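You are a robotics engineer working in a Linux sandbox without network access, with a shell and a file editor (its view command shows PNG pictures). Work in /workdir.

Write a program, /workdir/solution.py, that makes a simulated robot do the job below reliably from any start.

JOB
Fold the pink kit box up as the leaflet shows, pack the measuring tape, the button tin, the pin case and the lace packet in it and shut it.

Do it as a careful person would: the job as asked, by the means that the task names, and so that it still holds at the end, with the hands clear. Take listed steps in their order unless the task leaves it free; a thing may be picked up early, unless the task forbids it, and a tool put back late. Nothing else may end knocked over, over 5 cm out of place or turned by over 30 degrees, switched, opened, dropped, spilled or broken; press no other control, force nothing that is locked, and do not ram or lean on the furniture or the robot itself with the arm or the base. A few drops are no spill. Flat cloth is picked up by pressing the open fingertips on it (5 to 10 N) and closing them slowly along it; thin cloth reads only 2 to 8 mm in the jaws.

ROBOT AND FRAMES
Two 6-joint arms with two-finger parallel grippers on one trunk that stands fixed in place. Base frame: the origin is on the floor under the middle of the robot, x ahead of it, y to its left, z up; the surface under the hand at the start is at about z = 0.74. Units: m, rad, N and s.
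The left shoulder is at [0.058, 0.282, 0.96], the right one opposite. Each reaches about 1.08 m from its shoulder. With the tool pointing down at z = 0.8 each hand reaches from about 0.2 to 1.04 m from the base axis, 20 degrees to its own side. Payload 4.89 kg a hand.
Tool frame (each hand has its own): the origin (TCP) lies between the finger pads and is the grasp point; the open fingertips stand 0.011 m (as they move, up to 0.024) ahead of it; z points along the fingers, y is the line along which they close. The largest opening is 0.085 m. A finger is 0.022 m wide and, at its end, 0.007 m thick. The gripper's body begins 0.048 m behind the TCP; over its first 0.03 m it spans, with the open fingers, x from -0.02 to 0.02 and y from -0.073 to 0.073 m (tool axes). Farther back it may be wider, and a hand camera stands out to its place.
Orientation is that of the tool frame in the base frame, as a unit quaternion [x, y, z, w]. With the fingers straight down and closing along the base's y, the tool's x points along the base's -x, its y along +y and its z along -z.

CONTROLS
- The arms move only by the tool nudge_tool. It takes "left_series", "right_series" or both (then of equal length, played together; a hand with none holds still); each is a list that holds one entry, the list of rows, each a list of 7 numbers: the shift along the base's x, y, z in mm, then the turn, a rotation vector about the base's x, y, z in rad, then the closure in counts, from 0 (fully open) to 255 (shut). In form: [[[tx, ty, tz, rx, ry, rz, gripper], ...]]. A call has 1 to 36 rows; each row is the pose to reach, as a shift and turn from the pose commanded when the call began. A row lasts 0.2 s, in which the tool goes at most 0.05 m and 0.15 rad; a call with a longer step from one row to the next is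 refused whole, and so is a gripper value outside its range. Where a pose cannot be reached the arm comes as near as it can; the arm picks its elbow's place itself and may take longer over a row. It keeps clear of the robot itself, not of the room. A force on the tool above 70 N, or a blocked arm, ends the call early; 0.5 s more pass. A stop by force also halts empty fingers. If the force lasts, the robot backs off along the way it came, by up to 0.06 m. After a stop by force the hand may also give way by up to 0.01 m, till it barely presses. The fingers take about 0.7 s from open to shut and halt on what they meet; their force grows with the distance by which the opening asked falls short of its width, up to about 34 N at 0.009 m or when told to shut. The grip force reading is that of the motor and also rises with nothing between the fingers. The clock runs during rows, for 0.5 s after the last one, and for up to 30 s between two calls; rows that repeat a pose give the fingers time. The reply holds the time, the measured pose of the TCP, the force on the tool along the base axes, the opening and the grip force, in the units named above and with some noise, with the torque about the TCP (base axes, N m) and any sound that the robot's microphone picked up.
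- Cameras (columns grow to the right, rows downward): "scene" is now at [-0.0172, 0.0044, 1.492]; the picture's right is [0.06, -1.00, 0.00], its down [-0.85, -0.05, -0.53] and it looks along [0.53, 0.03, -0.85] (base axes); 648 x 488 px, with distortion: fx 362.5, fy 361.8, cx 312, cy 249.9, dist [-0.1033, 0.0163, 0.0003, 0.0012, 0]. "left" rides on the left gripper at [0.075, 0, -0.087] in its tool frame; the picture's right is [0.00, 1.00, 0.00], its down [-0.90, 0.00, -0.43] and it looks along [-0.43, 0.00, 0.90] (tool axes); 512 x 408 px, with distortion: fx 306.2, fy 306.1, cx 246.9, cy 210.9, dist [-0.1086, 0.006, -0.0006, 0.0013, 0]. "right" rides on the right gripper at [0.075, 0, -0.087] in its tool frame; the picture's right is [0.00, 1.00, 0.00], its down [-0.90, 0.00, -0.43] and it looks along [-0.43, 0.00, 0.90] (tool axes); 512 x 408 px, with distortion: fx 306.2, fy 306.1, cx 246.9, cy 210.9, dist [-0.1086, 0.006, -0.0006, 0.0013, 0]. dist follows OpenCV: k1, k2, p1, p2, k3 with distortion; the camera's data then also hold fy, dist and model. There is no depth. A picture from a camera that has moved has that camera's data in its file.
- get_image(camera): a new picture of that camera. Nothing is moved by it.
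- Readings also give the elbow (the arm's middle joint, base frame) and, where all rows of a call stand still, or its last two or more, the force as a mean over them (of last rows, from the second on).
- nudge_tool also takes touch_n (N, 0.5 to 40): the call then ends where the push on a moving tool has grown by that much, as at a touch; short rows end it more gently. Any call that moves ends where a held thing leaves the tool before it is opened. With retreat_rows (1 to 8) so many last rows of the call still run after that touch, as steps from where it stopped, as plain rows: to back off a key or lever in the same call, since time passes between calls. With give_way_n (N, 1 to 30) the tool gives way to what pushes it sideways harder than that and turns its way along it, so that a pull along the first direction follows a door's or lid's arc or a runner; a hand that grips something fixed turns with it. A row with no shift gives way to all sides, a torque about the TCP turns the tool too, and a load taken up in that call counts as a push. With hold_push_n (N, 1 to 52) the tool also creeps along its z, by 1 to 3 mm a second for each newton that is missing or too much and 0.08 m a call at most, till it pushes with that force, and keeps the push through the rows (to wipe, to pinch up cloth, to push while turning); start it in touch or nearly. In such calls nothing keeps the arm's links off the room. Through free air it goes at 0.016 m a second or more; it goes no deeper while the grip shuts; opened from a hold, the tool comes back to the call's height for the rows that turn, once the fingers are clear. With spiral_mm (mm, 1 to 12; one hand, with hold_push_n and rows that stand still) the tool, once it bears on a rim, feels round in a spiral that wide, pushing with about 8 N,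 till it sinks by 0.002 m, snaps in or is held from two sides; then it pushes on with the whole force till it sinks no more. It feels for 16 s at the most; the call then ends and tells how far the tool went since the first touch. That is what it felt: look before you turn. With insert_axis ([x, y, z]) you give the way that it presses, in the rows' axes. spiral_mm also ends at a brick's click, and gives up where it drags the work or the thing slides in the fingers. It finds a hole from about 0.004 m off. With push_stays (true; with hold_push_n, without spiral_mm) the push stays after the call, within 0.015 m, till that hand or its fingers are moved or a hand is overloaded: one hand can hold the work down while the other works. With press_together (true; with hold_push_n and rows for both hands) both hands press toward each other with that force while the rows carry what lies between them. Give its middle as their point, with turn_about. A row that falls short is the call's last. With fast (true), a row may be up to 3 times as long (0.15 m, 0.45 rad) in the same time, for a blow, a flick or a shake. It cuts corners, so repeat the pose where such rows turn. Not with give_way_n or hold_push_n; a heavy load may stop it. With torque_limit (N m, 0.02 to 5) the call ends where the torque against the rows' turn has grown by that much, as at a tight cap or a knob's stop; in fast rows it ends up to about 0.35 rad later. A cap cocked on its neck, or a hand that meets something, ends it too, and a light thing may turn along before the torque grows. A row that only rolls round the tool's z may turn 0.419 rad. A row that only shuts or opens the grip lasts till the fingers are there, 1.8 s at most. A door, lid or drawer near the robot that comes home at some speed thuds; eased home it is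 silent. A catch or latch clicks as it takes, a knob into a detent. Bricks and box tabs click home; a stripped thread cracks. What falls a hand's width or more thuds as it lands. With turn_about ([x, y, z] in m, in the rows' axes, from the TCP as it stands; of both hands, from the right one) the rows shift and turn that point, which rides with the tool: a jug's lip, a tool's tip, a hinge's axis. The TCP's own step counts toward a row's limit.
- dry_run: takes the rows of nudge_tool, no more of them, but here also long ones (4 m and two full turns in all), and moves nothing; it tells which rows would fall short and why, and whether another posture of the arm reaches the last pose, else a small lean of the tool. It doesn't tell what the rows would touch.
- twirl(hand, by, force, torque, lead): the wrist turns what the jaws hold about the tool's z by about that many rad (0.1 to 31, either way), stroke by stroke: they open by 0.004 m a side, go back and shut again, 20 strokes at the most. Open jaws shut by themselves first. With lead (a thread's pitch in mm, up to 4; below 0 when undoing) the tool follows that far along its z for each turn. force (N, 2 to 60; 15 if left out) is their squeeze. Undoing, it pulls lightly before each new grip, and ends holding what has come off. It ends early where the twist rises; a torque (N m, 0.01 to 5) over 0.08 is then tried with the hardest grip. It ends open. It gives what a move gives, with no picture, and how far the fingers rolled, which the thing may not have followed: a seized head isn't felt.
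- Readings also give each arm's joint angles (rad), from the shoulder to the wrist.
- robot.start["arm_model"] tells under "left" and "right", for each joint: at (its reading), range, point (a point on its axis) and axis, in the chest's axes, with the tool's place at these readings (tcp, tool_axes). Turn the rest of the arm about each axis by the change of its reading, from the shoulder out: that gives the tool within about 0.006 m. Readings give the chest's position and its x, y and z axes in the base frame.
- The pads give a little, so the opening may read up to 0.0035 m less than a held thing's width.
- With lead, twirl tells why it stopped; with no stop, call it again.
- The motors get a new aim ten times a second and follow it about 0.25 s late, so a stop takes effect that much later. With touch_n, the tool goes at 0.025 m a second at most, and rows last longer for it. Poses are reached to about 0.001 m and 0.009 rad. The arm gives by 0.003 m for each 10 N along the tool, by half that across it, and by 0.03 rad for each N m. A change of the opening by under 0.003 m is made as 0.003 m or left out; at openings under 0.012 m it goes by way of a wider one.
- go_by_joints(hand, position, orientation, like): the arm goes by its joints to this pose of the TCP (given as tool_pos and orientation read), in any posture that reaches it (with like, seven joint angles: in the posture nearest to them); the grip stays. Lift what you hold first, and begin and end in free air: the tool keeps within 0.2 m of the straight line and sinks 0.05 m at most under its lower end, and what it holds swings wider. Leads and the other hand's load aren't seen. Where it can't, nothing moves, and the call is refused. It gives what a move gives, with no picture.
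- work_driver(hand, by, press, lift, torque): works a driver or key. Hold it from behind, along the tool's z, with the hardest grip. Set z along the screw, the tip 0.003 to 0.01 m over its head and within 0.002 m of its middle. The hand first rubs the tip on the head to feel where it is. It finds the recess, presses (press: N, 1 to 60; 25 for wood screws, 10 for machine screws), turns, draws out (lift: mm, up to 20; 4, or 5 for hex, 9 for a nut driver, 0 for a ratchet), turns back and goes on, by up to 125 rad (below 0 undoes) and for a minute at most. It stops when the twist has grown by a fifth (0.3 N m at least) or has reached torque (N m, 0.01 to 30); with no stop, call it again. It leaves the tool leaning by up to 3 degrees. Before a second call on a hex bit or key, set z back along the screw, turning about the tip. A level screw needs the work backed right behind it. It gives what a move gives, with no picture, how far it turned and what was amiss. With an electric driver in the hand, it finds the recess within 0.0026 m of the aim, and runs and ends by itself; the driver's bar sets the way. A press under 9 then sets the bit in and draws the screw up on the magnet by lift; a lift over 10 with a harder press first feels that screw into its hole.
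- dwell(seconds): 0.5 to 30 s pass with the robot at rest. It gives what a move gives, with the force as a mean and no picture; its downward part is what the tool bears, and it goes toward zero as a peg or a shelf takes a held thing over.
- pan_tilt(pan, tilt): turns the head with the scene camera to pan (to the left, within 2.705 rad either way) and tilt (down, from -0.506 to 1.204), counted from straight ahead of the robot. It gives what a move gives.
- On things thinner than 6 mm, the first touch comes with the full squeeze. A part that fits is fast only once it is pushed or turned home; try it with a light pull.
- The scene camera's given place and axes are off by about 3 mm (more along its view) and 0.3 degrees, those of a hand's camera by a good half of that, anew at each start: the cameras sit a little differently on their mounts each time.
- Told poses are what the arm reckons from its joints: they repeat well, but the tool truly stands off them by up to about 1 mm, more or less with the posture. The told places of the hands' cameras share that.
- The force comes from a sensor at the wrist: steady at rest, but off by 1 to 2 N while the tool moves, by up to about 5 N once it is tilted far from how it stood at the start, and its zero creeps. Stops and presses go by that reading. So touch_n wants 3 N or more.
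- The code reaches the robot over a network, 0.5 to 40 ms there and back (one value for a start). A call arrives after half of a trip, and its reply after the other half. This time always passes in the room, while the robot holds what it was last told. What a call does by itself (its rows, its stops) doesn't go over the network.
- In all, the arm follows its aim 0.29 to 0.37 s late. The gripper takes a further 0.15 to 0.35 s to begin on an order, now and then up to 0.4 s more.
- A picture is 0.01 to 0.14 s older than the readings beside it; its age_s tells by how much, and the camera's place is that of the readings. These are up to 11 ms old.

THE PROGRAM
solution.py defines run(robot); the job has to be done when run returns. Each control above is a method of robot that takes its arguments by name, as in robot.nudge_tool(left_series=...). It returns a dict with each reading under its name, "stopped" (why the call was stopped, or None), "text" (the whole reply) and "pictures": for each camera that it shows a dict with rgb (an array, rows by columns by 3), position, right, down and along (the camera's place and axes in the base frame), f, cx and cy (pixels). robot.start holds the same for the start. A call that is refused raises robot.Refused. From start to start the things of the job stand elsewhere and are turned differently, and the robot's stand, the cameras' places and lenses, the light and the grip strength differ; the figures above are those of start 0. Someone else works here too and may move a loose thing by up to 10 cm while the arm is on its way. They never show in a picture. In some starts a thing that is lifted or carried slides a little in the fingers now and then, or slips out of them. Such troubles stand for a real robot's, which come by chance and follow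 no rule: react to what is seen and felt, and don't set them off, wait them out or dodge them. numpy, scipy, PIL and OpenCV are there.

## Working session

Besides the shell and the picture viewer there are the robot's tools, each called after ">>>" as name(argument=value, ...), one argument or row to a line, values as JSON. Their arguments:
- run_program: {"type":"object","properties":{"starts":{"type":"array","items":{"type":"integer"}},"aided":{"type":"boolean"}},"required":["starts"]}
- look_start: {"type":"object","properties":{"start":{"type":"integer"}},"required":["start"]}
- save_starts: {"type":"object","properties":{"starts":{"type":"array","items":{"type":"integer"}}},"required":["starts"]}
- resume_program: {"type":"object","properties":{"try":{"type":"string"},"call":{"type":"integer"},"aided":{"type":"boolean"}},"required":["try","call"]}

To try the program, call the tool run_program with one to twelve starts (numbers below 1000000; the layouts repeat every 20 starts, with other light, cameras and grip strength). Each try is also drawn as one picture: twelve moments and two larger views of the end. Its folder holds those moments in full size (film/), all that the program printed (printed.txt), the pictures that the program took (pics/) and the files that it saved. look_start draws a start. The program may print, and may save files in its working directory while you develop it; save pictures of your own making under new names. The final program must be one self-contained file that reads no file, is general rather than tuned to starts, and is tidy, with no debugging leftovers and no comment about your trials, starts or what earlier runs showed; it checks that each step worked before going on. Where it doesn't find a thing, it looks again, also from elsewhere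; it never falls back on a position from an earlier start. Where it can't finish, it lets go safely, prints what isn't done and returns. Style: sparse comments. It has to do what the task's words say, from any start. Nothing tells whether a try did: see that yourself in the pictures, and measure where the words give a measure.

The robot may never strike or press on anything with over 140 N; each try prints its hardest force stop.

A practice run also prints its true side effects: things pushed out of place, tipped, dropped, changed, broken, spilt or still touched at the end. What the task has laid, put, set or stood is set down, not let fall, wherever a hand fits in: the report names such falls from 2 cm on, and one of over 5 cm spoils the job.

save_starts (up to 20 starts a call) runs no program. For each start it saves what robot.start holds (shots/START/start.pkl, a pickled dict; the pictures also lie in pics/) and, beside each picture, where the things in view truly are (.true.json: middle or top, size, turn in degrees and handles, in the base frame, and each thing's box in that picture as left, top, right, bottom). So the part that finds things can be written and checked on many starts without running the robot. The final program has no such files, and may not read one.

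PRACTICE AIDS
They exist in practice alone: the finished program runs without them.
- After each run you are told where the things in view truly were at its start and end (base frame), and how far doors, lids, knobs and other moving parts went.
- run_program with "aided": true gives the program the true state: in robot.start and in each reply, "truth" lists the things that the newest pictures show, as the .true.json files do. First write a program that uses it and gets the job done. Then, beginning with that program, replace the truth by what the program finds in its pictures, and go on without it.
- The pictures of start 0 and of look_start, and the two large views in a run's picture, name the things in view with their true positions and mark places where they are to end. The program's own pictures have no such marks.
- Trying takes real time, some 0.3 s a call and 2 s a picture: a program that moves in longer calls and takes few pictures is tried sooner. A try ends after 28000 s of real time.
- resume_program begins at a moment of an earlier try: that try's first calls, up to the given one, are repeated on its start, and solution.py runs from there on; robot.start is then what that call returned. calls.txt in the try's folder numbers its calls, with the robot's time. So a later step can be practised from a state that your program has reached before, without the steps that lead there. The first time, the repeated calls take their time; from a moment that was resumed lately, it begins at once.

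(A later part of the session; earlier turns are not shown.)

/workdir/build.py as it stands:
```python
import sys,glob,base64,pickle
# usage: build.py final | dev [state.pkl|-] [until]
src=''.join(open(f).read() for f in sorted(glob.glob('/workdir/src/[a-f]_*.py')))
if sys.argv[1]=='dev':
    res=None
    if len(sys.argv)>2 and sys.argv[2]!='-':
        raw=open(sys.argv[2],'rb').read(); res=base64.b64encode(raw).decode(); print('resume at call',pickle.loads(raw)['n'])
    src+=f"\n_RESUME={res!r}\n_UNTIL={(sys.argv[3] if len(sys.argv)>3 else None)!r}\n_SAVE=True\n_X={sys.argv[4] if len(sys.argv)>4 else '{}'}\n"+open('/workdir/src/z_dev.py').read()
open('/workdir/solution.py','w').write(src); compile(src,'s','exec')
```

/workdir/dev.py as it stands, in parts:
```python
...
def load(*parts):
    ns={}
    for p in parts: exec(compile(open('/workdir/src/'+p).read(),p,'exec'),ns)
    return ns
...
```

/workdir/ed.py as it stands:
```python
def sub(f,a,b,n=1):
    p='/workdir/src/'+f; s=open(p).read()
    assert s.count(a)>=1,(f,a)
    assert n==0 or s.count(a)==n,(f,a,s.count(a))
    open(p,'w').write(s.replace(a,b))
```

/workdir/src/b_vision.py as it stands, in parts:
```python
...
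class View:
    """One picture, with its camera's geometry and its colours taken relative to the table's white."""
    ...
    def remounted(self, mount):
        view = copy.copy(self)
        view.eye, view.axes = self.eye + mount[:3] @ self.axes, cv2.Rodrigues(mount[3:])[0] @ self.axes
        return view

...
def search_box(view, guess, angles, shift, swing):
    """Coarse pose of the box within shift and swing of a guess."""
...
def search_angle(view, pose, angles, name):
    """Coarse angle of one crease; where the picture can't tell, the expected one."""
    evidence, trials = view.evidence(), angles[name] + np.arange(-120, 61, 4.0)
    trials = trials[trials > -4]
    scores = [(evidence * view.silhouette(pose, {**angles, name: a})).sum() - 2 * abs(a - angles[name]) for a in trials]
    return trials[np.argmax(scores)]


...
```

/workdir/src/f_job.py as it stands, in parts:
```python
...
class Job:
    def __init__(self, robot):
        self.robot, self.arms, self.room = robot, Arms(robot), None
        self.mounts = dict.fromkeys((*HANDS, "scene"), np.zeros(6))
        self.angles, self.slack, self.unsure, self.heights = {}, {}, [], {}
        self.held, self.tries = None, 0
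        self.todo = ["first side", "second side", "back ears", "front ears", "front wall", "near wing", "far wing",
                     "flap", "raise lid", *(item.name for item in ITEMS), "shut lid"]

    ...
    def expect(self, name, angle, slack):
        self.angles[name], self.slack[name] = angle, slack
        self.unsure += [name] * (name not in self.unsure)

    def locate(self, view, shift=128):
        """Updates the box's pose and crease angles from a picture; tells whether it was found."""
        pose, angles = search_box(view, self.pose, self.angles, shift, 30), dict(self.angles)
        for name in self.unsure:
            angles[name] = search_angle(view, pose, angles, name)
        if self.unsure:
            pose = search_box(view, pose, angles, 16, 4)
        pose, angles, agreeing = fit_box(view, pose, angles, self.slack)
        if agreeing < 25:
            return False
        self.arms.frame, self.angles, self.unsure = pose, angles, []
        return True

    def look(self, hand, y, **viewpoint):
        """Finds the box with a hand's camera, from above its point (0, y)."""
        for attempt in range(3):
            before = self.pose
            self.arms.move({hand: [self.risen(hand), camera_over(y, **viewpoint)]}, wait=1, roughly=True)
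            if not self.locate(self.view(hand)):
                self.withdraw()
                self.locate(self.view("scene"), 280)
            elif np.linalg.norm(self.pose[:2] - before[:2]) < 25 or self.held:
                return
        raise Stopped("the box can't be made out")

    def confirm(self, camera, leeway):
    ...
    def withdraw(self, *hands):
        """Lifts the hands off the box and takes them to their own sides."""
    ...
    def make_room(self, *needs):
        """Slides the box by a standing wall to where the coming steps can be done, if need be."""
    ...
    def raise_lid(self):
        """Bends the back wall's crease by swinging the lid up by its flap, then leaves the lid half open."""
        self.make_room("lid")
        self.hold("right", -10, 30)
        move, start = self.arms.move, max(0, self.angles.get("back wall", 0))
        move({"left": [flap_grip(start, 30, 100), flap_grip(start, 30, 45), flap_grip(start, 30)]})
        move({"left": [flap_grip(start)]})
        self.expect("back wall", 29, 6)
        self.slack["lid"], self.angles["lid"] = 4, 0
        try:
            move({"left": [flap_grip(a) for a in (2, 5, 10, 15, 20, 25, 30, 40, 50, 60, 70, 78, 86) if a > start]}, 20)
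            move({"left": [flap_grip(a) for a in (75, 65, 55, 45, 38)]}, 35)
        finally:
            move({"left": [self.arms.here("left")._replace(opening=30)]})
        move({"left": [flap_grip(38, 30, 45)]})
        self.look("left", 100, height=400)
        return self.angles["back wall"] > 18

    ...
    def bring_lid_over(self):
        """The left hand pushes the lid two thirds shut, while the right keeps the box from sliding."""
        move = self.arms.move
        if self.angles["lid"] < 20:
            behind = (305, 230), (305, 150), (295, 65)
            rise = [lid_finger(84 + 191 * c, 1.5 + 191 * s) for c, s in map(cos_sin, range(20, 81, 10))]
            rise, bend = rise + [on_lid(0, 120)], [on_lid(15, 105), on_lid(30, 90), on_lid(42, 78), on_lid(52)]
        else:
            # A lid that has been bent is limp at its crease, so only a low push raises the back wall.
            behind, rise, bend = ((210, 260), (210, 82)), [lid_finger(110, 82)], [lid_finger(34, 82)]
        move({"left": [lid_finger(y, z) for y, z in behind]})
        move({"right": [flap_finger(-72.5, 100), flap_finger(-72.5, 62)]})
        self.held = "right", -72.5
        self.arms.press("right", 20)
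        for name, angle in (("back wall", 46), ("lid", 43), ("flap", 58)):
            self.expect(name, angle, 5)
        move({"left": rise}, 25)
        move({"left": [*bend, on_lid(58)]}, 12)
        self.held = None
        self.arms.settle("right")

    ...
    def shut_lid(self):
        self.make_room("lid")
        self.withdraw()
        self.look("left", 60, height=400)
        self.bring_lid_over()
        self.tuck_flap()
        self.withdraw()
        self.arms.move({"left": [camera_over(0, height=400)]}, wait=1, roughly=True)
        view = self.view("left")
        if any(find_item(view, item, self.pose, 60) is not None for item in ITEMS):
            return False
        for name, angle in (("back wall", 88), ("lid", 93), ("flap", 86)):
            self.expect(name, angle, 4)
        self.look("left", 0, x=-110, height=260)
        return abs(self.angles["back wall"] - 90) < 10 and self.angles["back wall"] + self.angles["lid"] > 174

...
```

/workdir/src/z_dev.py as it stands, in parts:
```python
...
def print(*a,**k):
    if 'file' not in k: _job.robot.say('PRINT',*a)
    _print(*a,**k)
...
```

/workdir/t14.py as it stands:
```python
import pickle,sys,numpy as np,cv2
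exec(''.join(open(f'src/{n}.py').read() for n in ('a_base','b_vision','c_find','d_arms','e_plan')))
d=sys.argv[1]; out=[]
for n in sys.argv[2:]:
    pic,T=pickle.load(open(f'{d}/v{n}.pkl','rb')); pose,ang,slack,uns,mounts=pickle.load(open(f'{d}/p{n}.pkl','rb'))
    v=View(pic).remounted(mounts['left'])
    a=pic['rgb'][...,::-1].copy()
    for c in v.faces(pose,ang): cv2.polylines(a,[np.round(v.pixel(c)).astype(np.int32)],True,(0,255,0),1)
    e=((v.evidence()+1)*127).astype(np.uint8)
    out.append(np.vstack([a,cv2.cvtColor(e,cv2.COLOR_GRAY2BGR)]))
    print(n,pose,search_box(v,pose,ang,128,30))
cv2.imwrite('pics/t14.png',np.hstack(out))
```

```bash
cd /workdir && sed -n '/== shut lid/,$p' runs/063_start74/moves.txt | cut -c1-260; echo; sed -n '/== shut lid/,$p' runs/069_start74/dev.txt | cut -c1-200
```

```text
233 476 == shut lid real 658
234 479.4 withdraw l[ -2.3 290.1 240.1] F[ 0.6 -0.6 -1.2] o85.1 r[   1.8 -290.5  239. ] F[ 0.1  0.4 -0.3] o85.1 f=58 l=-0 nwg=94 fwg=95 wt=88 bw=28 fw=89 nbe=85 iw=91
235 481.7 look l[ 50.7  60.  288.1] F[ 0.7 -0.7 -0.1] o85.1 fwg=95 fbe=85 f=58 l=-0 fs=90 wt=88 nwg=94 bw=28 nbe=85
236 482 see True 198 [528.9 146.7  -0.5] [-0.1 -0.3 -0.5] fbe=80/85
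237 484.8 shut_lid l[ -0.  328.4  51.2] F[-0.2  0.8 -1.3] o66.5 f=58 l=-0 fwg=95 nwg=94 bw=28 nbe=85 fbe=85
238 488.1 shut_lid r[ -0.2 -88.8  68.3] F[-0.1  2.   0. ] o0.0 wt=88 fw=89 iw=91 nfe=90 ffe=90 f=58 ns=90 fs=90 l=-0 fwg=95
239 489.9 shut_lid r[ -0.7 -81.9  48.8] F[-4.7  0.1 18.5] o0.0 wt=88 fw=90 iw=92 nfe=90 ffe=90 f=58 ns=90 fs=90 l=-0 nwg=94
240 493.9 shut_lid l[ -0.6 112.3 150.1] F[ 1.1  1.4 -0.9] o66.5 rF[-4.4  0.3 19.9]@[ -0.5 -82.   48.6] wt=88 fw=90 iw=92 l=9 nfe=90 f=58 ffe=90 nwg=94 fwg=95 ns=90
241 496.7 shut_lid l[-0.5 57.1 66.4] F[-1.3  0.7  0.5] o66.9 rF[-3.4 -0.  19.3]@[ -0.2 -82.1  48.4] wt=88 fw=90 iw=92 l=56 bw=90 f=58 nfe=90 ffe=90 nbe=90 fbe=90
242 497.8 shut_lid r[  -0.9 -124.9  100.2] F[-0.2  1.7 -0.6] o0.0 l=56 bw=90 f=58 nbe=90 fbe=90 wt=88 nwg=94 fwg=95 fw=89 iw=91
243 499.3 shut_lid l[-0.1 57.5 61.2] F[0.3 0.  0.7] o66.9 r[  0.6 -97.  114. ] F[ 0.2  1.6 -0.1] o0.0 f=58 bw=90 l=59 nbe=90 fbe=90 wt=88 nwg=94 fwg=95 fw=89 iw=91
244 500.6 shut_lid l[-0.1 57.1 58.2] F[-0.5  0.5  0.4] o66.9 r[  0.3 -91.2  96.7] F[-0.1  1.2  0.3] o0.0 f=62 bw=90 l=62 wt=88 nbe=90 fbe=90 fw=89 iw=91 nwg=94 fwg=95
245 501.7 shut_lid l[-0.3 57.2 55.4] F[-0.1  1.  -0.6] o66.5 r[  0.4 -85.5  84.4] F[0.3 0.3 0.2] o0.0 f=74 bw=88 l=67 wt=88 nbe=90 fbe=90 fw=89 iw=91 ffe=90 nfe=90
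246 502.8 shut_lid l[-0.2 57.5 55.9] F[-0.3  2.4  0. ] o66.5 r[  0.2 -76.9  80.7] F[-0.2 -0.7 -0.1] o0.0 f=93 bw=88 wt=88 l=67 fw=89 iw=91 nbe=89 fbe=89 ffe=90 nfe=90
247 503.9 shut_lid l[-0.2 57.4 53.1] F[-1.4  2.7  1.6] o66.9 r[  0.4 -71.6  72.7] F[ 0.4 -1.3 -0.5] o0.0 f=104 wt=88 bw=87 l=70 fw=89 iw=91 nbe=89 fbe=89 ffe=90 nfe=90
248 506.1 shut_lid l[ 0.  57.4 49.2] F[-1.5  3.8  3.5] o67.3 r[  0.3 -72.4  64.9] F[-0.1 -0.8  0. ] o0.0 f=103 wt=88 bw=85 l=76 fw=89 iw=91 nbe=89 fbe=89 nfe=90 ffe=90
249 507.0 shut_lid l[ 0.  57.6 47.1] F[-0.6  1.1  2.6] o67.3 r[  0.4 -75.   59.2] F[ 0.1  0.1 -0.4] o0.0 f=99 wt=88 bw=86 fw=89 l=78 iw=91 nbe=89 fbe=89 nfe=90 ffe=90
250 508 ! ['stopped in row 1 (left hand): the held thing left the tool; the commanded pose is now the measured one']
250 508.4 shut_lid l[ 0.5 57.1 40.7] F[-0.2  0.7 -0.1] o67.3 r[  0.1 -78.1  57.3] F[ 0.1  2.2 -0.3] o0.0 f=92 wt=88 bw=86 fw=89 iw=91 l=83 nbe=89 fbe=89 nfe=90 ffe=90
251 509.3 shut_lid l[ 0.4 57.3 41. ] F[-0.6  1.  -0.9] o66.9 r[  0.3 -77.9  56.2] F[ 0.2  2.  -0.2] o0.0 f=92 wt=88 bw=86 fw=89 iw=91 l=83 nbe=89 fbe=89 nfe=90 ffe=90
252 510.6 shut_lid l[ 0.6 56.7 38.7] F[1.3 0.1 2.1] o67.6 r[ -0.4 -99.4  64.3] F[ 0.2  2.1 -0.9] o0.0 bw=87 wt=88 f=91 l=85 fw=89 iw=91 nbe=89 fbe=89 nfe=90 ffe=90
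253 511.9 shut_lid l[ 0.3 57.3 29.8] F[0.7 1.1 1.5] o67.3 r[  0.3 -99.6  84.3] F[ 0.3  1.8 -0.9] o0.0 bw=87 l=93 wt=88 nbe=89 fbe=89 fw=89 f=87 iw=91 nwg=93 fwg=94
254 513.0 shut_lid l[  0.3  79.1 109.4] F[-0.2  0.4 -1.8] o66.1 wt=88 fw=89 f=87 iw=91 bw=87 nfe=90 ffe=90 l=93 nbe=89 fbe=89
255 516.2 withdraw l[ -2.4 289.6 232.4] F[ 0.3 -0.5 -1.4] o85.1 r[   2.3 -289.5  225.6] F[-0.2  0.4 -0.4] o85.1 wt=88 bw=87 fw=89 iw=91 nbe=89 f=87 fbe=89 ffe=90 nfe=90
256 518.7 look l[-58.7  -0.6 147.9] F[ 1.4 -0.3 -0.5] o85.1 l=93 nwg=93 ns=90 wt=88 nfe=90 nbe=89 f=87 iw=91 fw=89 bw=87
257 519 see True 127 [530.1 148.6  -0.4] [ 1.1 -0.4 -0.4] nbe=80/89 f*=27/87 bw*=86/87 l*=103/93
257 519 PRINT The box is folded, packed and shut.
258 521.4 withdraw l[ -2.5 290.6 239. ] F[ 0.4  0.4 -0.6] o85.1 r[   2.5 -290.   239. ] F[-0.   0.4  0. ] o85.1 wt=88 bw=87 fw=89 iw=91 f=87 ffe=90 nbe=89 nfe=90 fbe=89

233 476 == shut lid real 0
236 481 see True 201 [529.3 146.7  -0.5] [ 0.3 -0.3 -0.5] nbe=80/85 fbe=80/85
256 514 PRINT shut lid: not right yet
259 519 see True 182 [529.1 146.5  -0.4] [ 0.1 -0.5 -0.4] nbe=80/87 fbe=81/87 f*=8/45 bw*=50/49 l*=43/46
273 543 ! ['stopped in row 1 (left hand): the held thing left the tool; the commanded pose is now the measured one']
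276 547 ! ['stopped in row 3 (left hand): the held thing left the tool; the commanded pose is now the measured one']
283 557 see True 150 [530.4 148.8  -0.3] [ 0.4 -0.2 -0.3] nbe=80/89 f*=51/86 bw*=86/87 l*=94/93
283 557 PRINT The box is folded, packed and shut.
```

```bash
cd /workdir && cat > e71.py <<'EOF'
from ed import sub
sub('f_job.py','''        self.held, self.tries = None, 0
''','''        self.held, self.tries, self.guesses = None, 0, [{}]
''')
sub('f_job.py','''        pose, angles = search_box(view, self.pose, self.angles, shift, 30), dict(self.angles)
        for name in self.unsure:
            angles[name] = search_angle(view, pose, angles, name)
        if self.unsure:
            pose = search_box(view, pose, angles, 16, 4)
        pose, angles, agreeing = fit_box(view, pose, angles, self.slack)
        if agreeing < 25:
''','''        fits = []
        for guess in self.guesses:
            angles = {**self.angles, **guess}
            pose = search_box(view, self.pose, angles, shift, 30)
            for name in self.unsure:
                angles[name] = search_angle(view, pose, angles, name)
            if self.unsure:
                pose = search_box(view, pose, angles, 16, 4)
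            fits.append(fit_box(view, pose, angles, self.slack))
        pose, angles, agreeing = max(fits, key=lambda fit: fit[2])
        if agreeing < 25:
''')
EOF
python e71.py
cat > t21.py <<'EOF'
import pickle,sys,numpy as np,cv2,glob,os,types,time
np.set_printoptions(precision=1,suppress=True,linewidth=200); cv2.setNumThreads(1)
exec(''.join(open(f'src/{n}.py').read() for n in ('a_base','b_vision','c_find','d_arms','e_plan','f_job')))
cases=[('070_start75',343,[351,353,355,358,366,368,370,375,378,386,391,402,407,418,428,440]),('070_start81',399,[417,419,421,423,425,428,431,453]),('070_start88',334,[355,357,359,362,365,367,372,376,381,385,389,392,403]),('070_start83',342,[359,362,385]),('069_start74',236,[259,283]),('063_start74',236,[257])]
ST=eval(sys.argv[1]); UN=eval(sys.argv[2])
for d,n0,ns in cases:
    pose,ang,slack,uns,mounts=pickle.load(open(f'runs/{d}/p{n0:03d}.pkl','rb'))
    for n in ns:
        pic,T=pickle.load(open(f'runs/{d}/v{n:03d}.pkl','rb'))
        if 'pink kit box' not in T: print(d,n,'no truth'); continue
        b=T['pink kit box']; tp=np.array([b['centre'][0]*1000,b['centre'][1]*1000,b['yaw']])
        ta={k[13:]:t['now'] for k,t in T.items() if 'now' in t and k.startswith('pink')}
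        cam='scene' if pic['rgb'].shape[0]!=408 else 'left'
        j=Job.__new__(Job); j.arms=types.SimpleNamespace(frame=pose); j.angles,j.slack,j.unsure=dict(ang),{**slack,'back wall':6,'lid':6,'flap':8},list(UN)
        j.guesses=[dict(zip(('back wall','lid','flap'),s)) for s in ST]
        t0=time.time(); A=[]; f0=fit_box
        def fit_box(*a):
            r=f0(*a); A.append(r[2]); return r
        ok=j.locate(View(pic).remounted(mounts[cam]),280 if cam=='scene' else 128); fit_box=f0
        print(d,n,cam,ok,A,j.pose-tp,*['%s %.0f/%.0f'%(k,j.angles[k],ta.get({'flap':'lid flap'}.get(k,k),np.nan)) for k in('back wall','lid','flap')],'%.1fs'%(time.time()-t0))
EOF
python t21.py "[(28,0,58),(38,20,58),(47,43,55),(86,80,90),(88,93,86)]" "[]"
```

```text
070_start75 351 left True [221, 66, 37, 28, 32] [ 0.1 -0.1 -0.2] back wall 29/27 lid -3/-1 flap 59/58 0.8s
070_start75 353 left True [197, 41, 27, 20, 34] [ 0.5 -0.  -0.2] back wall 29/nan lid -4/-1 flap 61/58 0.8s
070_start75 355 left True [163, 35, 25, 31, 32] [ 0.6  0.3 -0.2] back wall 28/nan lid -3/-1 flap 60/58 0.8s
070_start75 358 left True [161, 23, 9, 17, 28] [ 0.5  0.1 -0.2] back wall 29/nan lid -4/-1 flap 61/58 0.7s
070_start75 366 left True [206, 34, 9, 17, 26] [ 0.8 -0.1 -0.2] back wall 24/22 lid -5/-1 flap 59/58 0.8s
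070_start75 368 scene True [317, 84, 66, 72, 100] [ 0.2 -0.8  0.4] back wall 24/nan lid -3/-1 flap 55/58 0.9s
070_start75 370 left True [139, 30, 0, 28, 26] [ 1.4  0.6 -0.1] back wall 25/nan lid -4/-1 flap 59/58 0.7s
070_start75 375 left True [189, 37, 30, 47, 35] [-0.3  0.9 -0.2] back wall 25/nan lid -5/-1 flap 61/58 0.7s
070_start75 378 left True [163, 25, 15, 28, 32] [ 0.8  0.  -0.2] back wall 24/nan lid -5/-1 flap 60/58 0.8s
070_start75 386 left True [206, 33, 12, 32, 22] [ 0.6 -0.3 -0.2] back wall 24/22 lid -4/-1 flap 59/58 0.7s
070_start75 391 left True [196, 78, 27, 41, 43] [ 1.1 -0.6 -0.1] back wall 24/nan lid -3/-1 flap 60/58 0.7s
070_start75 402 left True [206, 34, 14, 44, 24] [-0.2  0.3  0.3] back wall 26/24 lid -5/-1 flap 60/58 0.7s
070_start75 407 left True [193, 40, 24, 24, 28] [-0.8  0.1  0.4] back wall 26/nan lid -4/-1 flap 58/58 0.7s
070_start75 418 left True [206, 37, 15, 48, 36] [-0.2  0.4  0.3] back wall 23/21 lid -5/-1 flap 59/58 0.8s
070_start75 428 scene True [279, 140, 79, 67, 112] [-0.4  0.   0.8] back wall 24/nan lid -4/nan flap 57/58 0.9s
070_start75 440 left True [203, 39, 27, 16, 20] [ 0.7 -0.8  0.5] back wall 25/22 lid -5/-1 flap 59/58 0.7s
070_start81 417 left True [22, 14, 6, 136, 92] [-0.1  1.2  0. ] back wall 85/86 lid 83/81 flap 90/92 0.7s
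070_start81 419 left True [8, 8, 0, 129, 89] [ 0.   0.6 -0. ] back wall 85/86 lid 82/81 flap 90/92 0.7s
070_start81 421 scene True [27, 50, 74, 322, 328] [ 0.1  1.4 -0.3] back wall 84/86 lid 84/81 flap 87/nan 0.9s
070_start81 423 left True [12, 7, 37, 137, 96] [-0.   1.2  0.1] back wall 85/86 lid 82/81 flap 90/92 0.7s
070_start81 425 scene True [31, 41, 69, 324, 324] [-0.3  1.2 -0.2] back wall 85/86 lid 83/81 flap 91/92 0.9s
070_start81 428 left True [13, 14, 0, 137, 91] [ 0.1  0.7 -0. ] back wall 85/86 lid 82/81 flap 90/92 0.7s
070_start81 431 left True [8, 9, 16, 138, 102] [-0.1  1.   0. ] back wall 85/86 lid 82/81 flap 90/92 0.8s
070_start81 453 left True [16, 16, 16, 129, 131] [ 0.4  0.2 -0.2] back wall 87/88 lid 95/94 flap 86/86 0.7s
070_start88 355 left True [8, 4, 0, 171, 174] [-0.4  0.3  0.5] back wall 86/87 lid 93/93 flap 86/87 0.8s
070_start88 357 left True [0, 3, 0, 173, 170] [-0.4 -0.3  0.4] back wall 86/nan lid 93/93 flap 90/87 0.7s
070_start88 359 left True [82, 5, 8, 167, 171] [-0.6 -0.7  0.4] back wall 86/nan lid 93/93 flap 86/87 0.7s
070_start88 362 left True [0, 7, 51, 172, 188] [-0.9  0.1  0.5] back wall 86/87 lid 93/93 flap 86/nan 0.9s
070_start88 365 left True [0, 5, 14, 167, 168] [-0.8  0.1  0.5] back wall 86/87 lid 93/93 flap 86/nan 0.7s
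070_start88 367 left True [4, 3, 0, 166, 167] [-0.6 -0.6  0.4] back wall 86/nan lid 93/93 flap 86/87 0.7s
070_start88 372 left True [8, 7, 0, 169, 170] [-0.7 -0.5  0.5] back wall 86/nan lid 93/93 flap 86/87 0.7s
070_start88 376 left True [7, 4, 0, 164, 163] [-0.3 -0.5  0.5] back wall 86/nan lid 92/93 flap 90/87 0.7s
070_start88 381 scene True [34, 46, 47, 268, 255] [0.1 0.8 0.1] back wall 87/87 lid 92/93 flap 90/nan 0.9s
070_start88 385 scene True [36, 40, 44, 250, 256] [0.4 0.7 0.4] back wall 86/87 lid 93/93 flap 86/87 0.9s
070_start88 389 scene True [35, 42, 42, 255, 260] [0.  0.6 0.3] back wall 86/87 lid 93/93 flap 86/87 0.9s
070_start88 392 left True [69, 52, 20, 183, 182] [-0.8 -0.5  0.5] back wall 86/87 lid 93/93 flap 90/87 0.7s
070_start88 403 left True [55, 4, 0, 175, 171] [ 0.1 -0.9  0.4] back wall 86/87 lid 93/93 flap 90/nan 0.7s
070_start83 359 left True [71, 43, 165, 79, 50] [-0.7 -2.   0.3] back wall 47/48 lid 42/41 flap 60/57 0.7s
070_start83 362 left True [11, 31, 169, 97, 77] [-0.7 -2.   0.3] back wall 47/48 lid 42/41 flap 62/57 0.8s
070_start83 385 left True [15, 13, 13, 108, 140] [-0.2 -1.5  0.3] back wall 86/88 lid 95/94 flap 86/86 0.7s
069_start74 259 left True [5, 40, 86, 101, 91] [ 1.3 48.8 -0.3] back wall 91/49 lid 85/46 flap 90/45 0.7s
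069_start74 283 left True [10, 7, 9, 133, 135] [ 0.4 -0.2 -0.3] back wall 86/87 lid 94/93 flap 86/86 0.7s
063_start74 257 left True [11, 9, 14, 131, 133] [ 1.1 -0.4 -0.4] back wall 86/87 lid 94/93 flap 86/87 0.7s
```

```bash
cd /workdir && python t21.py "[(28,0,58),(38,20,58),(47,43,52),(86,84,88)]" "['back wall','lid','flap']" | awk 'NR%3==0 || /069|83|063/'; python t14.py runs/069_start74 259
```

```text
070_start75 355 left True [162, 83, 37, 42] [ 0.6  0.5 -0.2] back wall 28/nan lid -3/-1 flap 60/58 1.0s
070_start75 368 scene True [317, 303, 74, 72] [ 0.2 -0.9  0.4] back wall 24/nan lid -3/-1 flap 55/58 1.2s
070_start75 375 left True [183, 79, 34, 68] [-0.1  0.6 -0.1] back wall 26/nan lid -5/-1 flap 59/58 1.0s
070_start75 378 left True [160, 27, 71, 42] [ 0.7 -0.1 -0.2] back wall 24/nan lid -4/-1 flap 60/58 1.0s
070_start75 402 left True [204, 49, 23, 33] [-0.4  0.3  0.3] back wall 24/24 lid -3/-1 flap 60/58 1.0s
070_start75 428 scene True [279, 102, 80, 77] [-0.4  0.   0.8] back wall 24/nan lid -4/nan flap 57/58 1.1s
070_start81 417 left True [16, 133, 26, 136] [-0.1  1.2  0. ] back wall 85/86 lid 83/81 flap 88/92 1.0s
070_start81 419 left True [7, 7, 20, 130] [ 0.   0.6 -0. ] back wall 85/86 lid 82/81 flap 88/92 0.9s
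070_start81 421 scene True [49, 74, 67, 316] [-0.4  1.4 -0.2] back wall 85/86 lid 83/81 flap 89/nan 1.1s
070_start81 425 scene True [44, 75, 78, 326] [-0.1  1.1 -0.3] back wall 85/86 lid 83/81 flap 89/92 1.1s
070_start81 431 left True [9, 7, 39, 136] [-0.1  1.   0. ] back wall 85/86 lid 83/81 flap 88/92 1.0s
070_start81 453 left True [6, 19, 6, 135] [ 0.4  0.2 -0.2] back wall 87/88 lid 95/94 flap 88/86 1.0s
070_start88 359 left True [124, 7, 7, 171] [-0.6 -0.7  0.4] back wall 86/nan lid 93/93 flap 88/87 1.0s
070_start88 367 left True [0, 5, 17, 171] [-0.6 -0.6  0.5] back wall 86/nan lid 93/93 flap 88/87 1.0s
070_start88 381 scene True [25, 28, 273, 276] [0.3 0.8 0.1] back wall 87/87 lid 92/93 flap 88/nan 1.1s
070_start88 385 scene True [29, 30, 257, 250] [-0.1 -0.5  0.9] back wall 83/87 lid 97/93 flap 64/87 1.1s
070_start88 392 left True [48, 87, 40, 179] [-0.8 -0.6  0.5] back wall 86/87 lid 93/93 flap 88/87 1.0s
070_start83 359 left True [52, 44, 212, 151] [-0.7 -2.   0.3] back wall 50/48 lid 37/41 flap 20/57 1.0s
070_start83 362 left True [7, 124, 215, 148] [-0.7 -2.   0.4] back wall 51/48 lid 36/41 flap 18/57 1.0s
070_start83 385 left True [9, 9, 9, 156] [-1.7 -1.2  0.3] back wall 86/88 lid 93/94 flap 54/86 1.0s
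069_start74 259 left True [14, 101, 126, 148] [ 1.5 52.  -0.3] back wall 96/49 lid 5/46 flap 117/45 1.0s
069_start74 283 left True [7, 7, 7, 141] [ 0.4 -0.1 -0.3] back wall 86/87 lid 94/93 flap 88/86 1.0s
063_start74 257 left True [7, 7, 6, 141] [ 1.1 -0.4 -0.4] back wall 86/87 lid 94/93 flap 88/87 1.0s
259 [ 5.29294735e+02  1.46725992e+02 -4.67522993e-01] [ 5.29294735e+02  1.14725992e+02 -4.67522993e-01]
```

View /workdir/pics/t14.png

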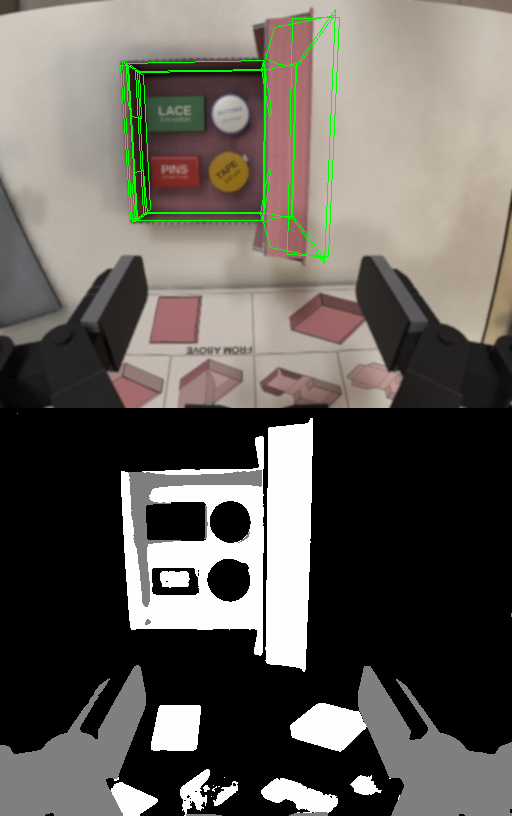

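```bash
cd /workdir && python - <<'EOF'
from ed import sub
sub('f_job.py','''key=lambda fit: fit[2])''','''key=lambda fit: fit[2] - np.linalg.norm(fit[0][:2] - self.pose[:2]))''')
EOF
python t21.py "[(28,0,58),(38,20,58),(47,43,55),(86,84,88)]" "['flap','back wall','lid']"; echo;  python t21.py "[(28,0,58),(38,20,58),(47,43,55),(86,84,88)]" "['flap']" | tail -6
```

```text
070_start75 351 left True [215, 70, 57, 47] [ 0.  -0.1 -0.2] back wall 29/27 lid -2/-1 flap 59/58 1.1s
070_start75 353 left True [198, 57, 37, 78] [ 0.6 -0.1 -0.2] back wall 29/nan lid -4/-1 flap 60/58 1.0s
070_start75 355 left True [162, 49, 36, 86] [ 0.6  0.5 -0.2] back wall 28/nan lid -3/-1 flap 60/58 1.0s
070_start75 358 left True [159, 19, 43, 35] [ 0.4 -0.  -0.2] back wall 28/nan lid -4/-1 flap 60/58 1.0s
070_start75 366 left True [199, 52, 27, 17] [ 0.6 -0.1 -0.2] back wall 21/22 lid 0/-1 flap 58/58 1.0s
070_start75 368 scene True [317, 303, 76, 72] [ 0.2 -0.9  0.4] back wall 24/nan lid -3/-1 flap 55/58 1.2s
070_start75 370 left True [137, 28, 30, 42] [ 1.5  0.8 -0.1] back wall 26/nan lid -6/-1 flap 62/58 1.0s
070_start75 375 left True [192, 50, 39, 77] [-1.4 12.4 -0.3] back wall 26/nan lid -5/-1 flap 75/58 1.0s
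070_start75 378 left True [160, 27, 69, 16] [ 0.7  0.3 -0.2] back wall 25/nan lid -5/-1 flap 61/58 1.0s
070_start75 386 left True [200, 38, 26, 18] [ 0.6 -0.3 -0.2] back wall 21/22 lid 0/-1 flap 58/58 1.0s
070_start75 391 left True [196, 50, 38, 42] [ 1.2 -0.6 -0.1] back wall 24/nan lid -3/-1 flap 60/58 1.0s
070_start75 402 left True [207, 50, 26, 34] [-0.3  0.3  0.3] back wall 26/24 lid -5/-1 flap 60/58 1.0s
070_start75 407 left True [188, 51, 37, 86] [-0.7 -0.2  0.4] back wall 26/nan lid -4/-1 flap 57/58 1.0s
070_start75 418 left True [206, 23, 32, 41] [-0.2  0.4  0.3] back wall 22/21 lid -4/-1 flap 59/58 1.0s
070_start75 428 scene True [279, 102, 78, 77] [-0.4  0.   0.8] back wall 24/nan lid -4/nan flap 57/58 1.1s
070_start75 440 left True [203, 22, 21, 19] [ 0.7 -0.8  0.5] back wall 22/22 lid -2/-1 flap 59/58 1.0s
070_start81 417 left True [21, 160, 33, 136] [-0.1  1.1 -0. ] back wall 85/86 lid 83/81 flap 75/92 1.0s
070_start81 419 left True [9, 7, 36, 130] [ 0.   0.6 -0. ] back wall 85/86 lid 82/81 flap 88/92 1.0s
070_start81 421 scene True [47, 80, 72, 316] [-0.4  1.4 -0.2] back wall 85/86 lid 83/81 flap 89/nan 1.1s
070_start81 423 left True [8, 7, 24, 138] [-0.1  1.2  0.1] back wall 85/86 lid 82/81 flap 88/92 1.1s
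070_start81 425 scene True [45, 51, 78, 326] [-0.1  1.1 -0.3] back wall 85/86 lid 83/81 flap 89/92 1.2s
070_start81 428 left True [8, 157, 22, 163] [0.1 0.7 0. ] back wall 85/86 lid 82/81 flap 76/92 1.0s
070_start81 431 left True [5, 12, 73, 136] [-0.1  1.   0. ] back wall 85/86 lid 83/81 flap 88/92 1.0s
070_start81 453 left True [5, 13, 5, 135] [ 0.4  0.2 -0.2] back wall 87/88 lid 95/94 flap 88/86 1.0s
070_start88 355 left True [8, 6, 58, 173] [-0.4  0.3  0.5] back wall 86/87 lid 93/93 flap 88/87 1.0s
070_start88 357 left True [24, 4, 14, 170] [-0.5 -0.3  0.4] back wall 86/nan lid 93/93 flap 88/87 1.0s
070_start88 359 left True [122, 8, 6, 171] [-0.6 -0.7  0.4] back wall 86/nan lid 93/93 flap 88/87 1.0s
070_start88 362 left True [19, 7, 64, 176] [-0.9  0.1  0.5] back wall 86/87 lid 93/93 flap 88/nan 1.0s
070_start88 365 left True [15, 4, 54, 166] [-0.8  0.1  0.5] back wall 86/87 lid 93/93 flap 88/nan 1.0s
070_start88 367 left True [0, 5, 11, 171] [-0.6 -0.6  0.5] back wall 86/nan lid 93/93 flap 88/87 1.0s
070_start88 372 left True [18, 9, 10, 170] [-0.7 -0.5  0.5] back wall 86/nan lid 93/93 flap 88/87 1.0s
070_start88 376 left True [15, 8, 52, 169] [-0.3 -0.5  0.5] back wall 86/nan lid 93/93 flap 88/87 1.0s
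070_start88 381 scene True [29, 21, 207, 276] [0.3 0.8 0.1] back wall 87/87 lid 92/93 flap 88/nan 1.1s
070_start88 385 scene True [44, 26, 209, 250] [0.4 0.6 0.3] back wall 86/87 lid 93/93 flap 88/87 1.1s
070_start88 389 scene True [50, 29, 203, 270] [-0.   0.9  0.2] back wall 87/87 lid 92/93 flap 88/87 1.1s
070_start88 392 left True [62, 50, 96, 179] [-0.8 -0.6  0.5] back wall 86/87 lid 93/93 flap 88/87 0.9s
070_start88 403 left True [37, 26, 51, 205] [ 0.1 -0.9  0.5] back wall 86/87 lid 92/93 flap 61/nan 0.9s
070_start83 359 left True [49, 18, 159, 80] [-0.6 -2.   0.3] back wall 48/48 lid 40/41 flap 110/57 1.0s
070_start83 362 left True [7, 25, 214, 185] [-0.7 -2.   0.3] back wall 51/48 lid 37/41 flap 18/57 1.0s
070_start83 385 left True [7, 4, 6, 141] [-1.7 -1.2  0.3] back wall 86/88 lid 93/94 flap 88/86 0.9s
069_start74 259 left True [14, 23, 140, 187] [ 0.4 -0.4 -0.4] back wall 49/49 lid 46/46 flap 4/45 0.9s
069_start74 283 left True [7, 0, 7, 141] [ 0.4 -0.1 -0.3] back wall 86/87 lid 94/93 flap 88/86 0.9s
063_start74 257 left True [6, 6, 7, 141] [ 1.1 -0.4 -0.4] back wall 86/87 lid 94/93 flap 88/87 1.0s

070_start83 359 left True [49, 52, 159, 79] [-0.6 -2.   0.3] back wall 48/48 lid 40/41 flap 110/57 0.7s
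070_start83 362 left True [6, 47, 214, 81] [-0.6 -2.   0.4] back wall 50/48 lid 37/41 flap 18/57 0.7s
070_start83 385 left True [0, 0, 10, 136] [-1.7 -1.2  0.3] back wall 86/88 lid 93/94 flap 88/86 0.7s
069_start74 259 left True [5, 45, 140, 95] [ 0.4 -0.4 -0.4] back wall 49/49 lid 46/46 flap 4/45 0.7s
069_start74 283 left True [6, 6, 6, 132] [ 0.4 -0.2 -0.3] back wall 86/87 lid 94/93 flap 88/86 0.7s
063_start74 257 left True [6, 5, 5, 133] [ 1.1 -0.4 -0.4] back wall 86/87 lid 94/93 flap 88/87 0.7s
```

```bash
cd /workdir && cat > e72.py <<'EOF'
from ed import sub
sub('f_job.py','''    def locate(self, view, shift=128):''','''    def expect_lid(self, *states):
        """The lid stands in one of several states (flap, back wall, lid), most likely in the first."""
        self.guesses = [dict(zip(("flap", "back wall", "lid"), state)) for state in states]
        for name, angle in self.guesses[0].items():
            self.expect(name, angle, 5)

    def locate(self, view, shift=128):''')
sub('f_job.py','''self.arms.frame, self.angles, self.unsure = pose, angles, []
''','''self.arms.frame, self.angles, self.unsure, self.guesses = pose, angles, [], [{}]
''')
sub('f_job.py','''        for name, angle in (("back wall", 46), ("lid", 43), ("flap", 58)):
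            self.expect(name, angle, 5)
''','''        self.expect_lid((55, 47, 43), (58, 28, 0), (58, 38, 20), (88, 86, 84))
''')
sub('f_job.py','''        for name, angle in (("back wall", 88), ("lid", 93), ("flap", 86)):
            self.expect(name, angle, 4)
''','''        self.expect_lid((86, 88, 93))
''')
sub('f_job.py','''        self.make_room("lid")
        self.withdraw()
        self.look("left", 60, height=400)
        self.bring_lid_over()
''','''        self.withdraw()
        self.look("left", 60, height=400)
        if self.angles["lid"] < 60:
            self.make_room("lid")
        self.bring_lid_over()
''')
EOF
python e72.py && python build.py dev runs/063_start74/state_shut_lid.pkl none "dict(stop={'shut lid':[4,15]})"
```

```text
resume at call 233
```

>>> resume_program(
  try="runs/063_start74",
  call=233,
  aided=true,
)

```text
start 74: the program ran to its end; ended at 584 s after 60 calls; force stops 0; side effects: none; picture: runs/071_start74/film.png
truly, at the start (base frame, m): pink kit box middle [0.524, 0.149, 0.741], turned -13.0 degrees; measuring tape middle [0.747, -0.152, 0.752], turned 129.0 degrees; pink kit box inside top [0.524, 0.15, 0.743], turned -13.0 degrees; button tin middle [0.671, -0.175, 0.754], turned 101.0 degrees; pin case middle [0.603, -0.204, 0.753], turned 113.0 degrees; lace packet middle [0.532, -0.226, 0.752], turned 106.0 degrees; folded yellow t-shirt middle [0.712, -0.445, 0.771], turned -89.0 degrees; folded yellow t-shirt middle [0.722, -0.441, 0.75], turned -91.0 degrees; box leaflet middle [0.826, 0.212, 0.873], turned -89.0 degrees; pink kit box right side middle [0.637, 0.123, 0.741], turned to 0.0 degrees (shut 90.0, open 0.0); pink kit box right back ear middle [0.66, 0.226, 0.741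], turned to 0.0 degrees (shut 90.0, open 0.0); pink kit box back wall middle [0.547, 0.252, 0.741], turned to -0.0 degrees (shut 90.0, open 0.0); pink kit box right lid wing middle [0.673, 0.329, 0.741], turned to 0.0 degrees (shut 90.0, open 0.0); pink kit box right front ear middle [0.613, 0.018, 0.741], turned to -0.0 degrees (shut 90.0, open 0.0); pink kit box lid middle [0.57, 0.35, 0.741], turned to 0.0 degrees (shut 90.0, open 0.0); pink kit box front wall middle [0.501, 0.045, 0.741], turned to -0.0 degrees (shut 90.0, open 0.0)
truly, at the end (base frame, m): pink kit box middle [0.53, 0.145, 0.741], turned 0.0 degrees; pink kit box inside top [0.53, 0.147, 0.743], turned 0.0 degrees; notions tray middle [0.638, -0.19, 0.745], turned 109.0 degrees; pink kit box wall top middle [0.529, 0.067, 0.79], turned to 87.7 degrees (shut 90.0, open 0.0); pink kit box back wall middle [0.531, 0.228, 0.766], turned to 87.5 degrees (shut 90.0, open 0.0); pink kit box front wall middle [0.529, 0.063, 0.766], turned to 89.4 degrees (shut 90.0, open 0.0); pink kit box inner wall middle [0.529, 0.071, 0.766], turned to 91.4 degrees (shut 90.0, open 0.0); pink kit box lid flap middle [0.529, 0.075, 0.766], turned to 85.8 degrees (shut 90.0, open 0.0); pink kit box left back ear middle [0.466, 0.224, 0.766], turned to 89.4 degrees (shut 90.0, open 0.0); pink kit box left front ear middle [0.467, 0.067, 0.766], turned to 89.6 degrees (shut 90.0, open 0.0); pink kit box lid middle [0.53, 0.152, 0.788], turned to 93.8 degrees (shut 90.0, open 0.0); thumb nut middle [0.69, 0.667, 0.75], turned -90.0 degrees; pink kit box left lid wing middle [0.444, 0.15, 0.769], turned to 93.2 degrees (shut 90.0, open 0.0); pink kit box right lid wing middle [0.616, 0.149, 0.769], turned to 94.2 degrees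 (shut 90.0, open 0.0); pink kit box right side middle [0.622, 0.145, 0.766], turned to 89.6 degrees (shut 90.0, open 0.0); pink kit box left side middle [0.438, 0.146, 0.766], turned to 89.7 degrees (shut 90.0, open 0.0)
truly, parts that move: pink kit box right side turns from 90 (shut) to 0 (open) degrees: 0 at the start, 0 to 89.6 on the way, 89.6 at the end; pink kit box right back ear turns from 90 (shut) to 0 (open) degrees: 0 at the start, 0 to 90 on the way, 89.4 at the end; pink kit box back wall turns from 90 (shut) to 0 (open) degrees: -0 at the start, -0 to 90.5 on the way, 87.5 at the end; pink kit box right lid wing turns from 90 (shut) to 0 (open) degrees: 0 at the start, 0 to 95.2 on the way, 94.2 at the end; pink kit box right front ear turns from 90 (shut) to 0 (open) degrees: -0 at the start, -0 to 89.6 on the way, 89.6 at the end; pink kit box lid turns from 90 (shut) to 0 (open) degrees: 0 at the start, -0.8 to 93.8 on the way, 93.8 at the end; pink kit box front wall turns from 90 (shut) to 0 (open) degrees: -0 at the start, -0 to 90.1 on the way, 89.4 at the end; pink kit box wall top turns from 90 (shut) to 0 (open) degrees: 87.7 at the start, 87.6 to 87.7 on the way, 87.7 at the end
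shut lid: dev stop
shut lid: dev stop
The box is folded, packed and shut.
```

```bash
cd /workdir && cat runs/071_start74/dev.txt | cut -c1-200; python build.py dev runs/063_start74/state_shut_lid.pkl none "dict(notuck=1,stop={'shut lid':[30]})"
```

```text
233 476 == shut lid real 0
236 481 see True 201 [529.3 146.7  -0.5] [ 0.3 -0.3 -0.5] nbe=80/85 fbe=80/85
240 494 DEV STOP in bring_lid_over
240 494 PRINT shut lid: dev stop
244 501 see True 45 [529.4 147.1  -0.4] [ 0.4  0.1 -0.4] nbe=79/85 f*=58/58 bw*=27/27 l*=-2/-1
247 507 see True 202 [529.5 146.9  -0.4] [ 0.5 -0.1 -0.4] nbe=79/85
262 533 DEV STOP in tuck_flap
262 533 PRINT shut lid: dev stop
264 536 ! ['stopped in row 3 (left hand): the held thing left the tool; the commanded pose is now the measured one']
267 541 see True 138 [530.  145.4  -0.4] [0.  0.4 0.6] nbe=79/89 fbe=82/89 f*=88/91 bw*=85/87 l*=86/85
270 547 see True 137 [529.9 145.3  -0.5] [-0.1  0.3  0.5] nbe=79/89 fbe=82/89
292 582 see True 135 [530.5 145.4  -0.5] [ 0.5  0.4 -0.5] nbe=76/89 f*=86/86 bw*=86/88 l*=95/94
292 582 PRINT The box is folded, packed and shut.
resume at call 233
```

>>> resume_program(
  try="runs/063_start74",
  call=233,
  aided=true,
)

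```text
start 74: the program ran to its end; ended at 594 s after 70 calls; force stops 0; side effects: none; picture: runs/072_start74/film.png
truly, at the start (base frame, m): pink kit box middle [0.524, 0.149, 0.741], turned -13.0 degrees; measuring tape middle [0.747, -0.152, 0.752], turned 129.0 degrees; pink kit box inside top [0.524, 0.15, 0.743], turned -13.0 degrees; button tin middle [0.671, -0.175, 0.754], turned 101.0 degrees; pin case middle [0.603, -0.204, 0.753], turned 113.0 degrees; lace packet middle [0.532, -0.226, 0.752], turned 106.0 degrees; folded yellow t-shirt middle [0.712, -0.445, 0.771], turned -89.0 degrees; folded yellow t-shirt middle [0.722, -0.441, 0.75], turned -91.0 degrees; box leaflet middle [0.826, 0.212, 0.873], turned -89.0 degrees; pink kit box right side middle [0.637, 0.123, 0.741], turned to 0.0 degrees (shut 90.0, open 0.0); pink kit box right back ear middle [0.66, 0.226, 0.741], turned to 0.0 degrees (shut 90.0, open 0.0); pink kit box back wall middle [0.547, 0.252, 0.741], turned to -0.0 degrees (shut 90.0, open 0.0); pink kit box right lid wing middle [0.673, 0.329, 0.741], turned to 0.0 degrees (shut 90.0, open 0.0); pink kit box right front ear middle [0.613, 0.018, 0.741], turned to -0.0 degrees (shut 90.0, open 0.0); pink kit box lid middle [0.57, 0.35, 0.741], turned to 0.0 degrees (shut 90.0, open 0.0); pink kit box front wall middle [0.501, 0.045, 0.741], turned to -0.0 degrees (shut 90.0, open 0.0)
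truly, at the end (base frame, m): pink kit box middle [0.529, 0.157, 0.741], turned -2.0 degrees; pink kit box inside top [0.529, 0.159, 0.743], turned -2.0 degrees; notions tray middle [0.638, -0.19, 0.745], turned 109.0 degrees; pink kit box wall top middle [0.527, 0.079, 0.79], turned to 87.7 degrees (shut 90.0, open 0.0); pink kit box back wall middle [0.531, 0.24, 0.766], turned to 87.4 degrees (shut 90.0, open 0.0); pink kit box front wall middle [0.527, 0.076, 0.766], turned to 89.4 degrees (shut 90.0, open 0.0); pink kit box inner wall middle [0.527, 0.083, 0.766], turned to 91.4 degrees (shut 90.0, open 0.0); pink kit box lid flap middle [0.527, 0.087, 0.768], turned to 86.4 degrees (shut 90.0, open 0.0); pink kit box left back ear middle [0.467, 0.238, 0.766], turned to 89.4 degrees (shut 90.0, open 0.0); pink kit box left front ear middle [0.464, 0.081, 0.766], turned to 89.6 degrees (shut 90.0, open 0.0); pink kit box lid middle [0.529, 0.165, 0.789], turned to 93.2 degrees (shut 90.0, open 0.0); thumb nut middle [0.69, 0.667, 0.75], turned -90.0 degrees; pink kit box left lid wing middle [0.443, 0.164, 0.77], turned to 92.8 degrees (shut 90.0, open 0.0); pink kit box right lid wing middle [0.615, 0.159, 0.77], turned to 93.9 degrees (shut 90.0, open 0.0); pink kit box right side middle [0.621, 0.155, 0.766], turned to 89.5 degrees (shut 90.0, open 0.0); pink kit box left side middle [0.437, 0.16, 0.766], turned to 89.7 degrees (shut 90.0, open 0.0)
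truly, parts that move: pink kit box right side turns from 90 (shut) to 0 (open) degrees: 0 at the start, 0 to 89.6 on the way, 89.5 at the end; pink kit box right back ear turns from 90 (shut) to 0 (open) degrees: 0 at the start, 0 to 90 on the way, 89.4 at the end; pink kit box back wall turns from 90 (shut) to 0 (open) degrees: -0 at the start, -0 to 90.5 on the way, 87.4 at the end; pink kit box right lid wing turns from 90 (shut) to 0 (open) degrees: 0 at the start, 0 to 95.2 on the way, 93.9 at the end; pink kit box right front ear turns from 90 (shut) to 0 (open) degrees: -0 at the start, -0 to 89.6 on the way, 89.6 at the end; pink kit box lid turns from 90 (shut) to 0 (open) degrees: 0 at the start, -0.2 to 93.2 on the way, 93.2 at the end; pink kit box front wall turns from 90 (shut) to 0 (open) degrees: -0 at the start, -0 to 89.9 on the way, 89.4 at the end; pink kit box wall top turns from 90 (shut) to 0 (open) degrees: 87.7 at the start, 87.7 to 87.7 on the way, 87.7 at the end
shut lid: not right yet
shut lid: dev stop
The box is folded, packed and shut.
```

```bash
cd /workdir && cat runs/072_start74/dev.txt | cut -c1-200; python t14.py runs/071_start74 244 247
```

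```text
233 476 == shut lid real 0
236 481 see True 200 [529.2 146.6  -0.5] [ 0.2 -0.4 -0.5] fbe=80/85
256 514 PRINT shut lid: not right yet
259 519 see True 167 [529.9 146.4  -0.5] [ 0.9 -0.6 -0.5] nbe=81/87 fbe=80/87 f*=8/45 bw*=51/50 l*=42/46
271 542 DEV STOP in tuck_flap
271 542 PRINT shut lid: dev stop
272 544 ! ['stopped in row 1 (left hand): the held thing left the tool; the commanded pose is now the measured one']
276 550 see True 155 [529.5 155.9  -1.5] [ 0.5 -0.1  0.5] nbe=81/87 fbe=80/87 f*=3/60 bw*=51/50 l*=42/46
279 556 see True 175 [529.2 156.   -1.5] [0.2 0.  0.5] nbe=81/87 fbe=80/87 f=6/60
294 580 ! ['stopped in row 3 (left hand): the held thing left the tool; the commanded pose is now the measured one']
302 591 see True 148 [529.5 157.4  -1.7] [0.5 0.4 0.3] nbe=81/89 f*=51/86 bw*=86/87 l*=94/93
302 591 PRINT The box is folded, packed and shut.
244 [ 5.29294735e+02  1.46725992e+02 -4.67522993e-01] [537.29473451 274.72599192 -10.46752299]
247 [ 5.29436959e+02  1.47055529e+02 -4.18874041e-01] [ 5.29436959e+02  1.51055529e+02 -4.18874041e-01]
```

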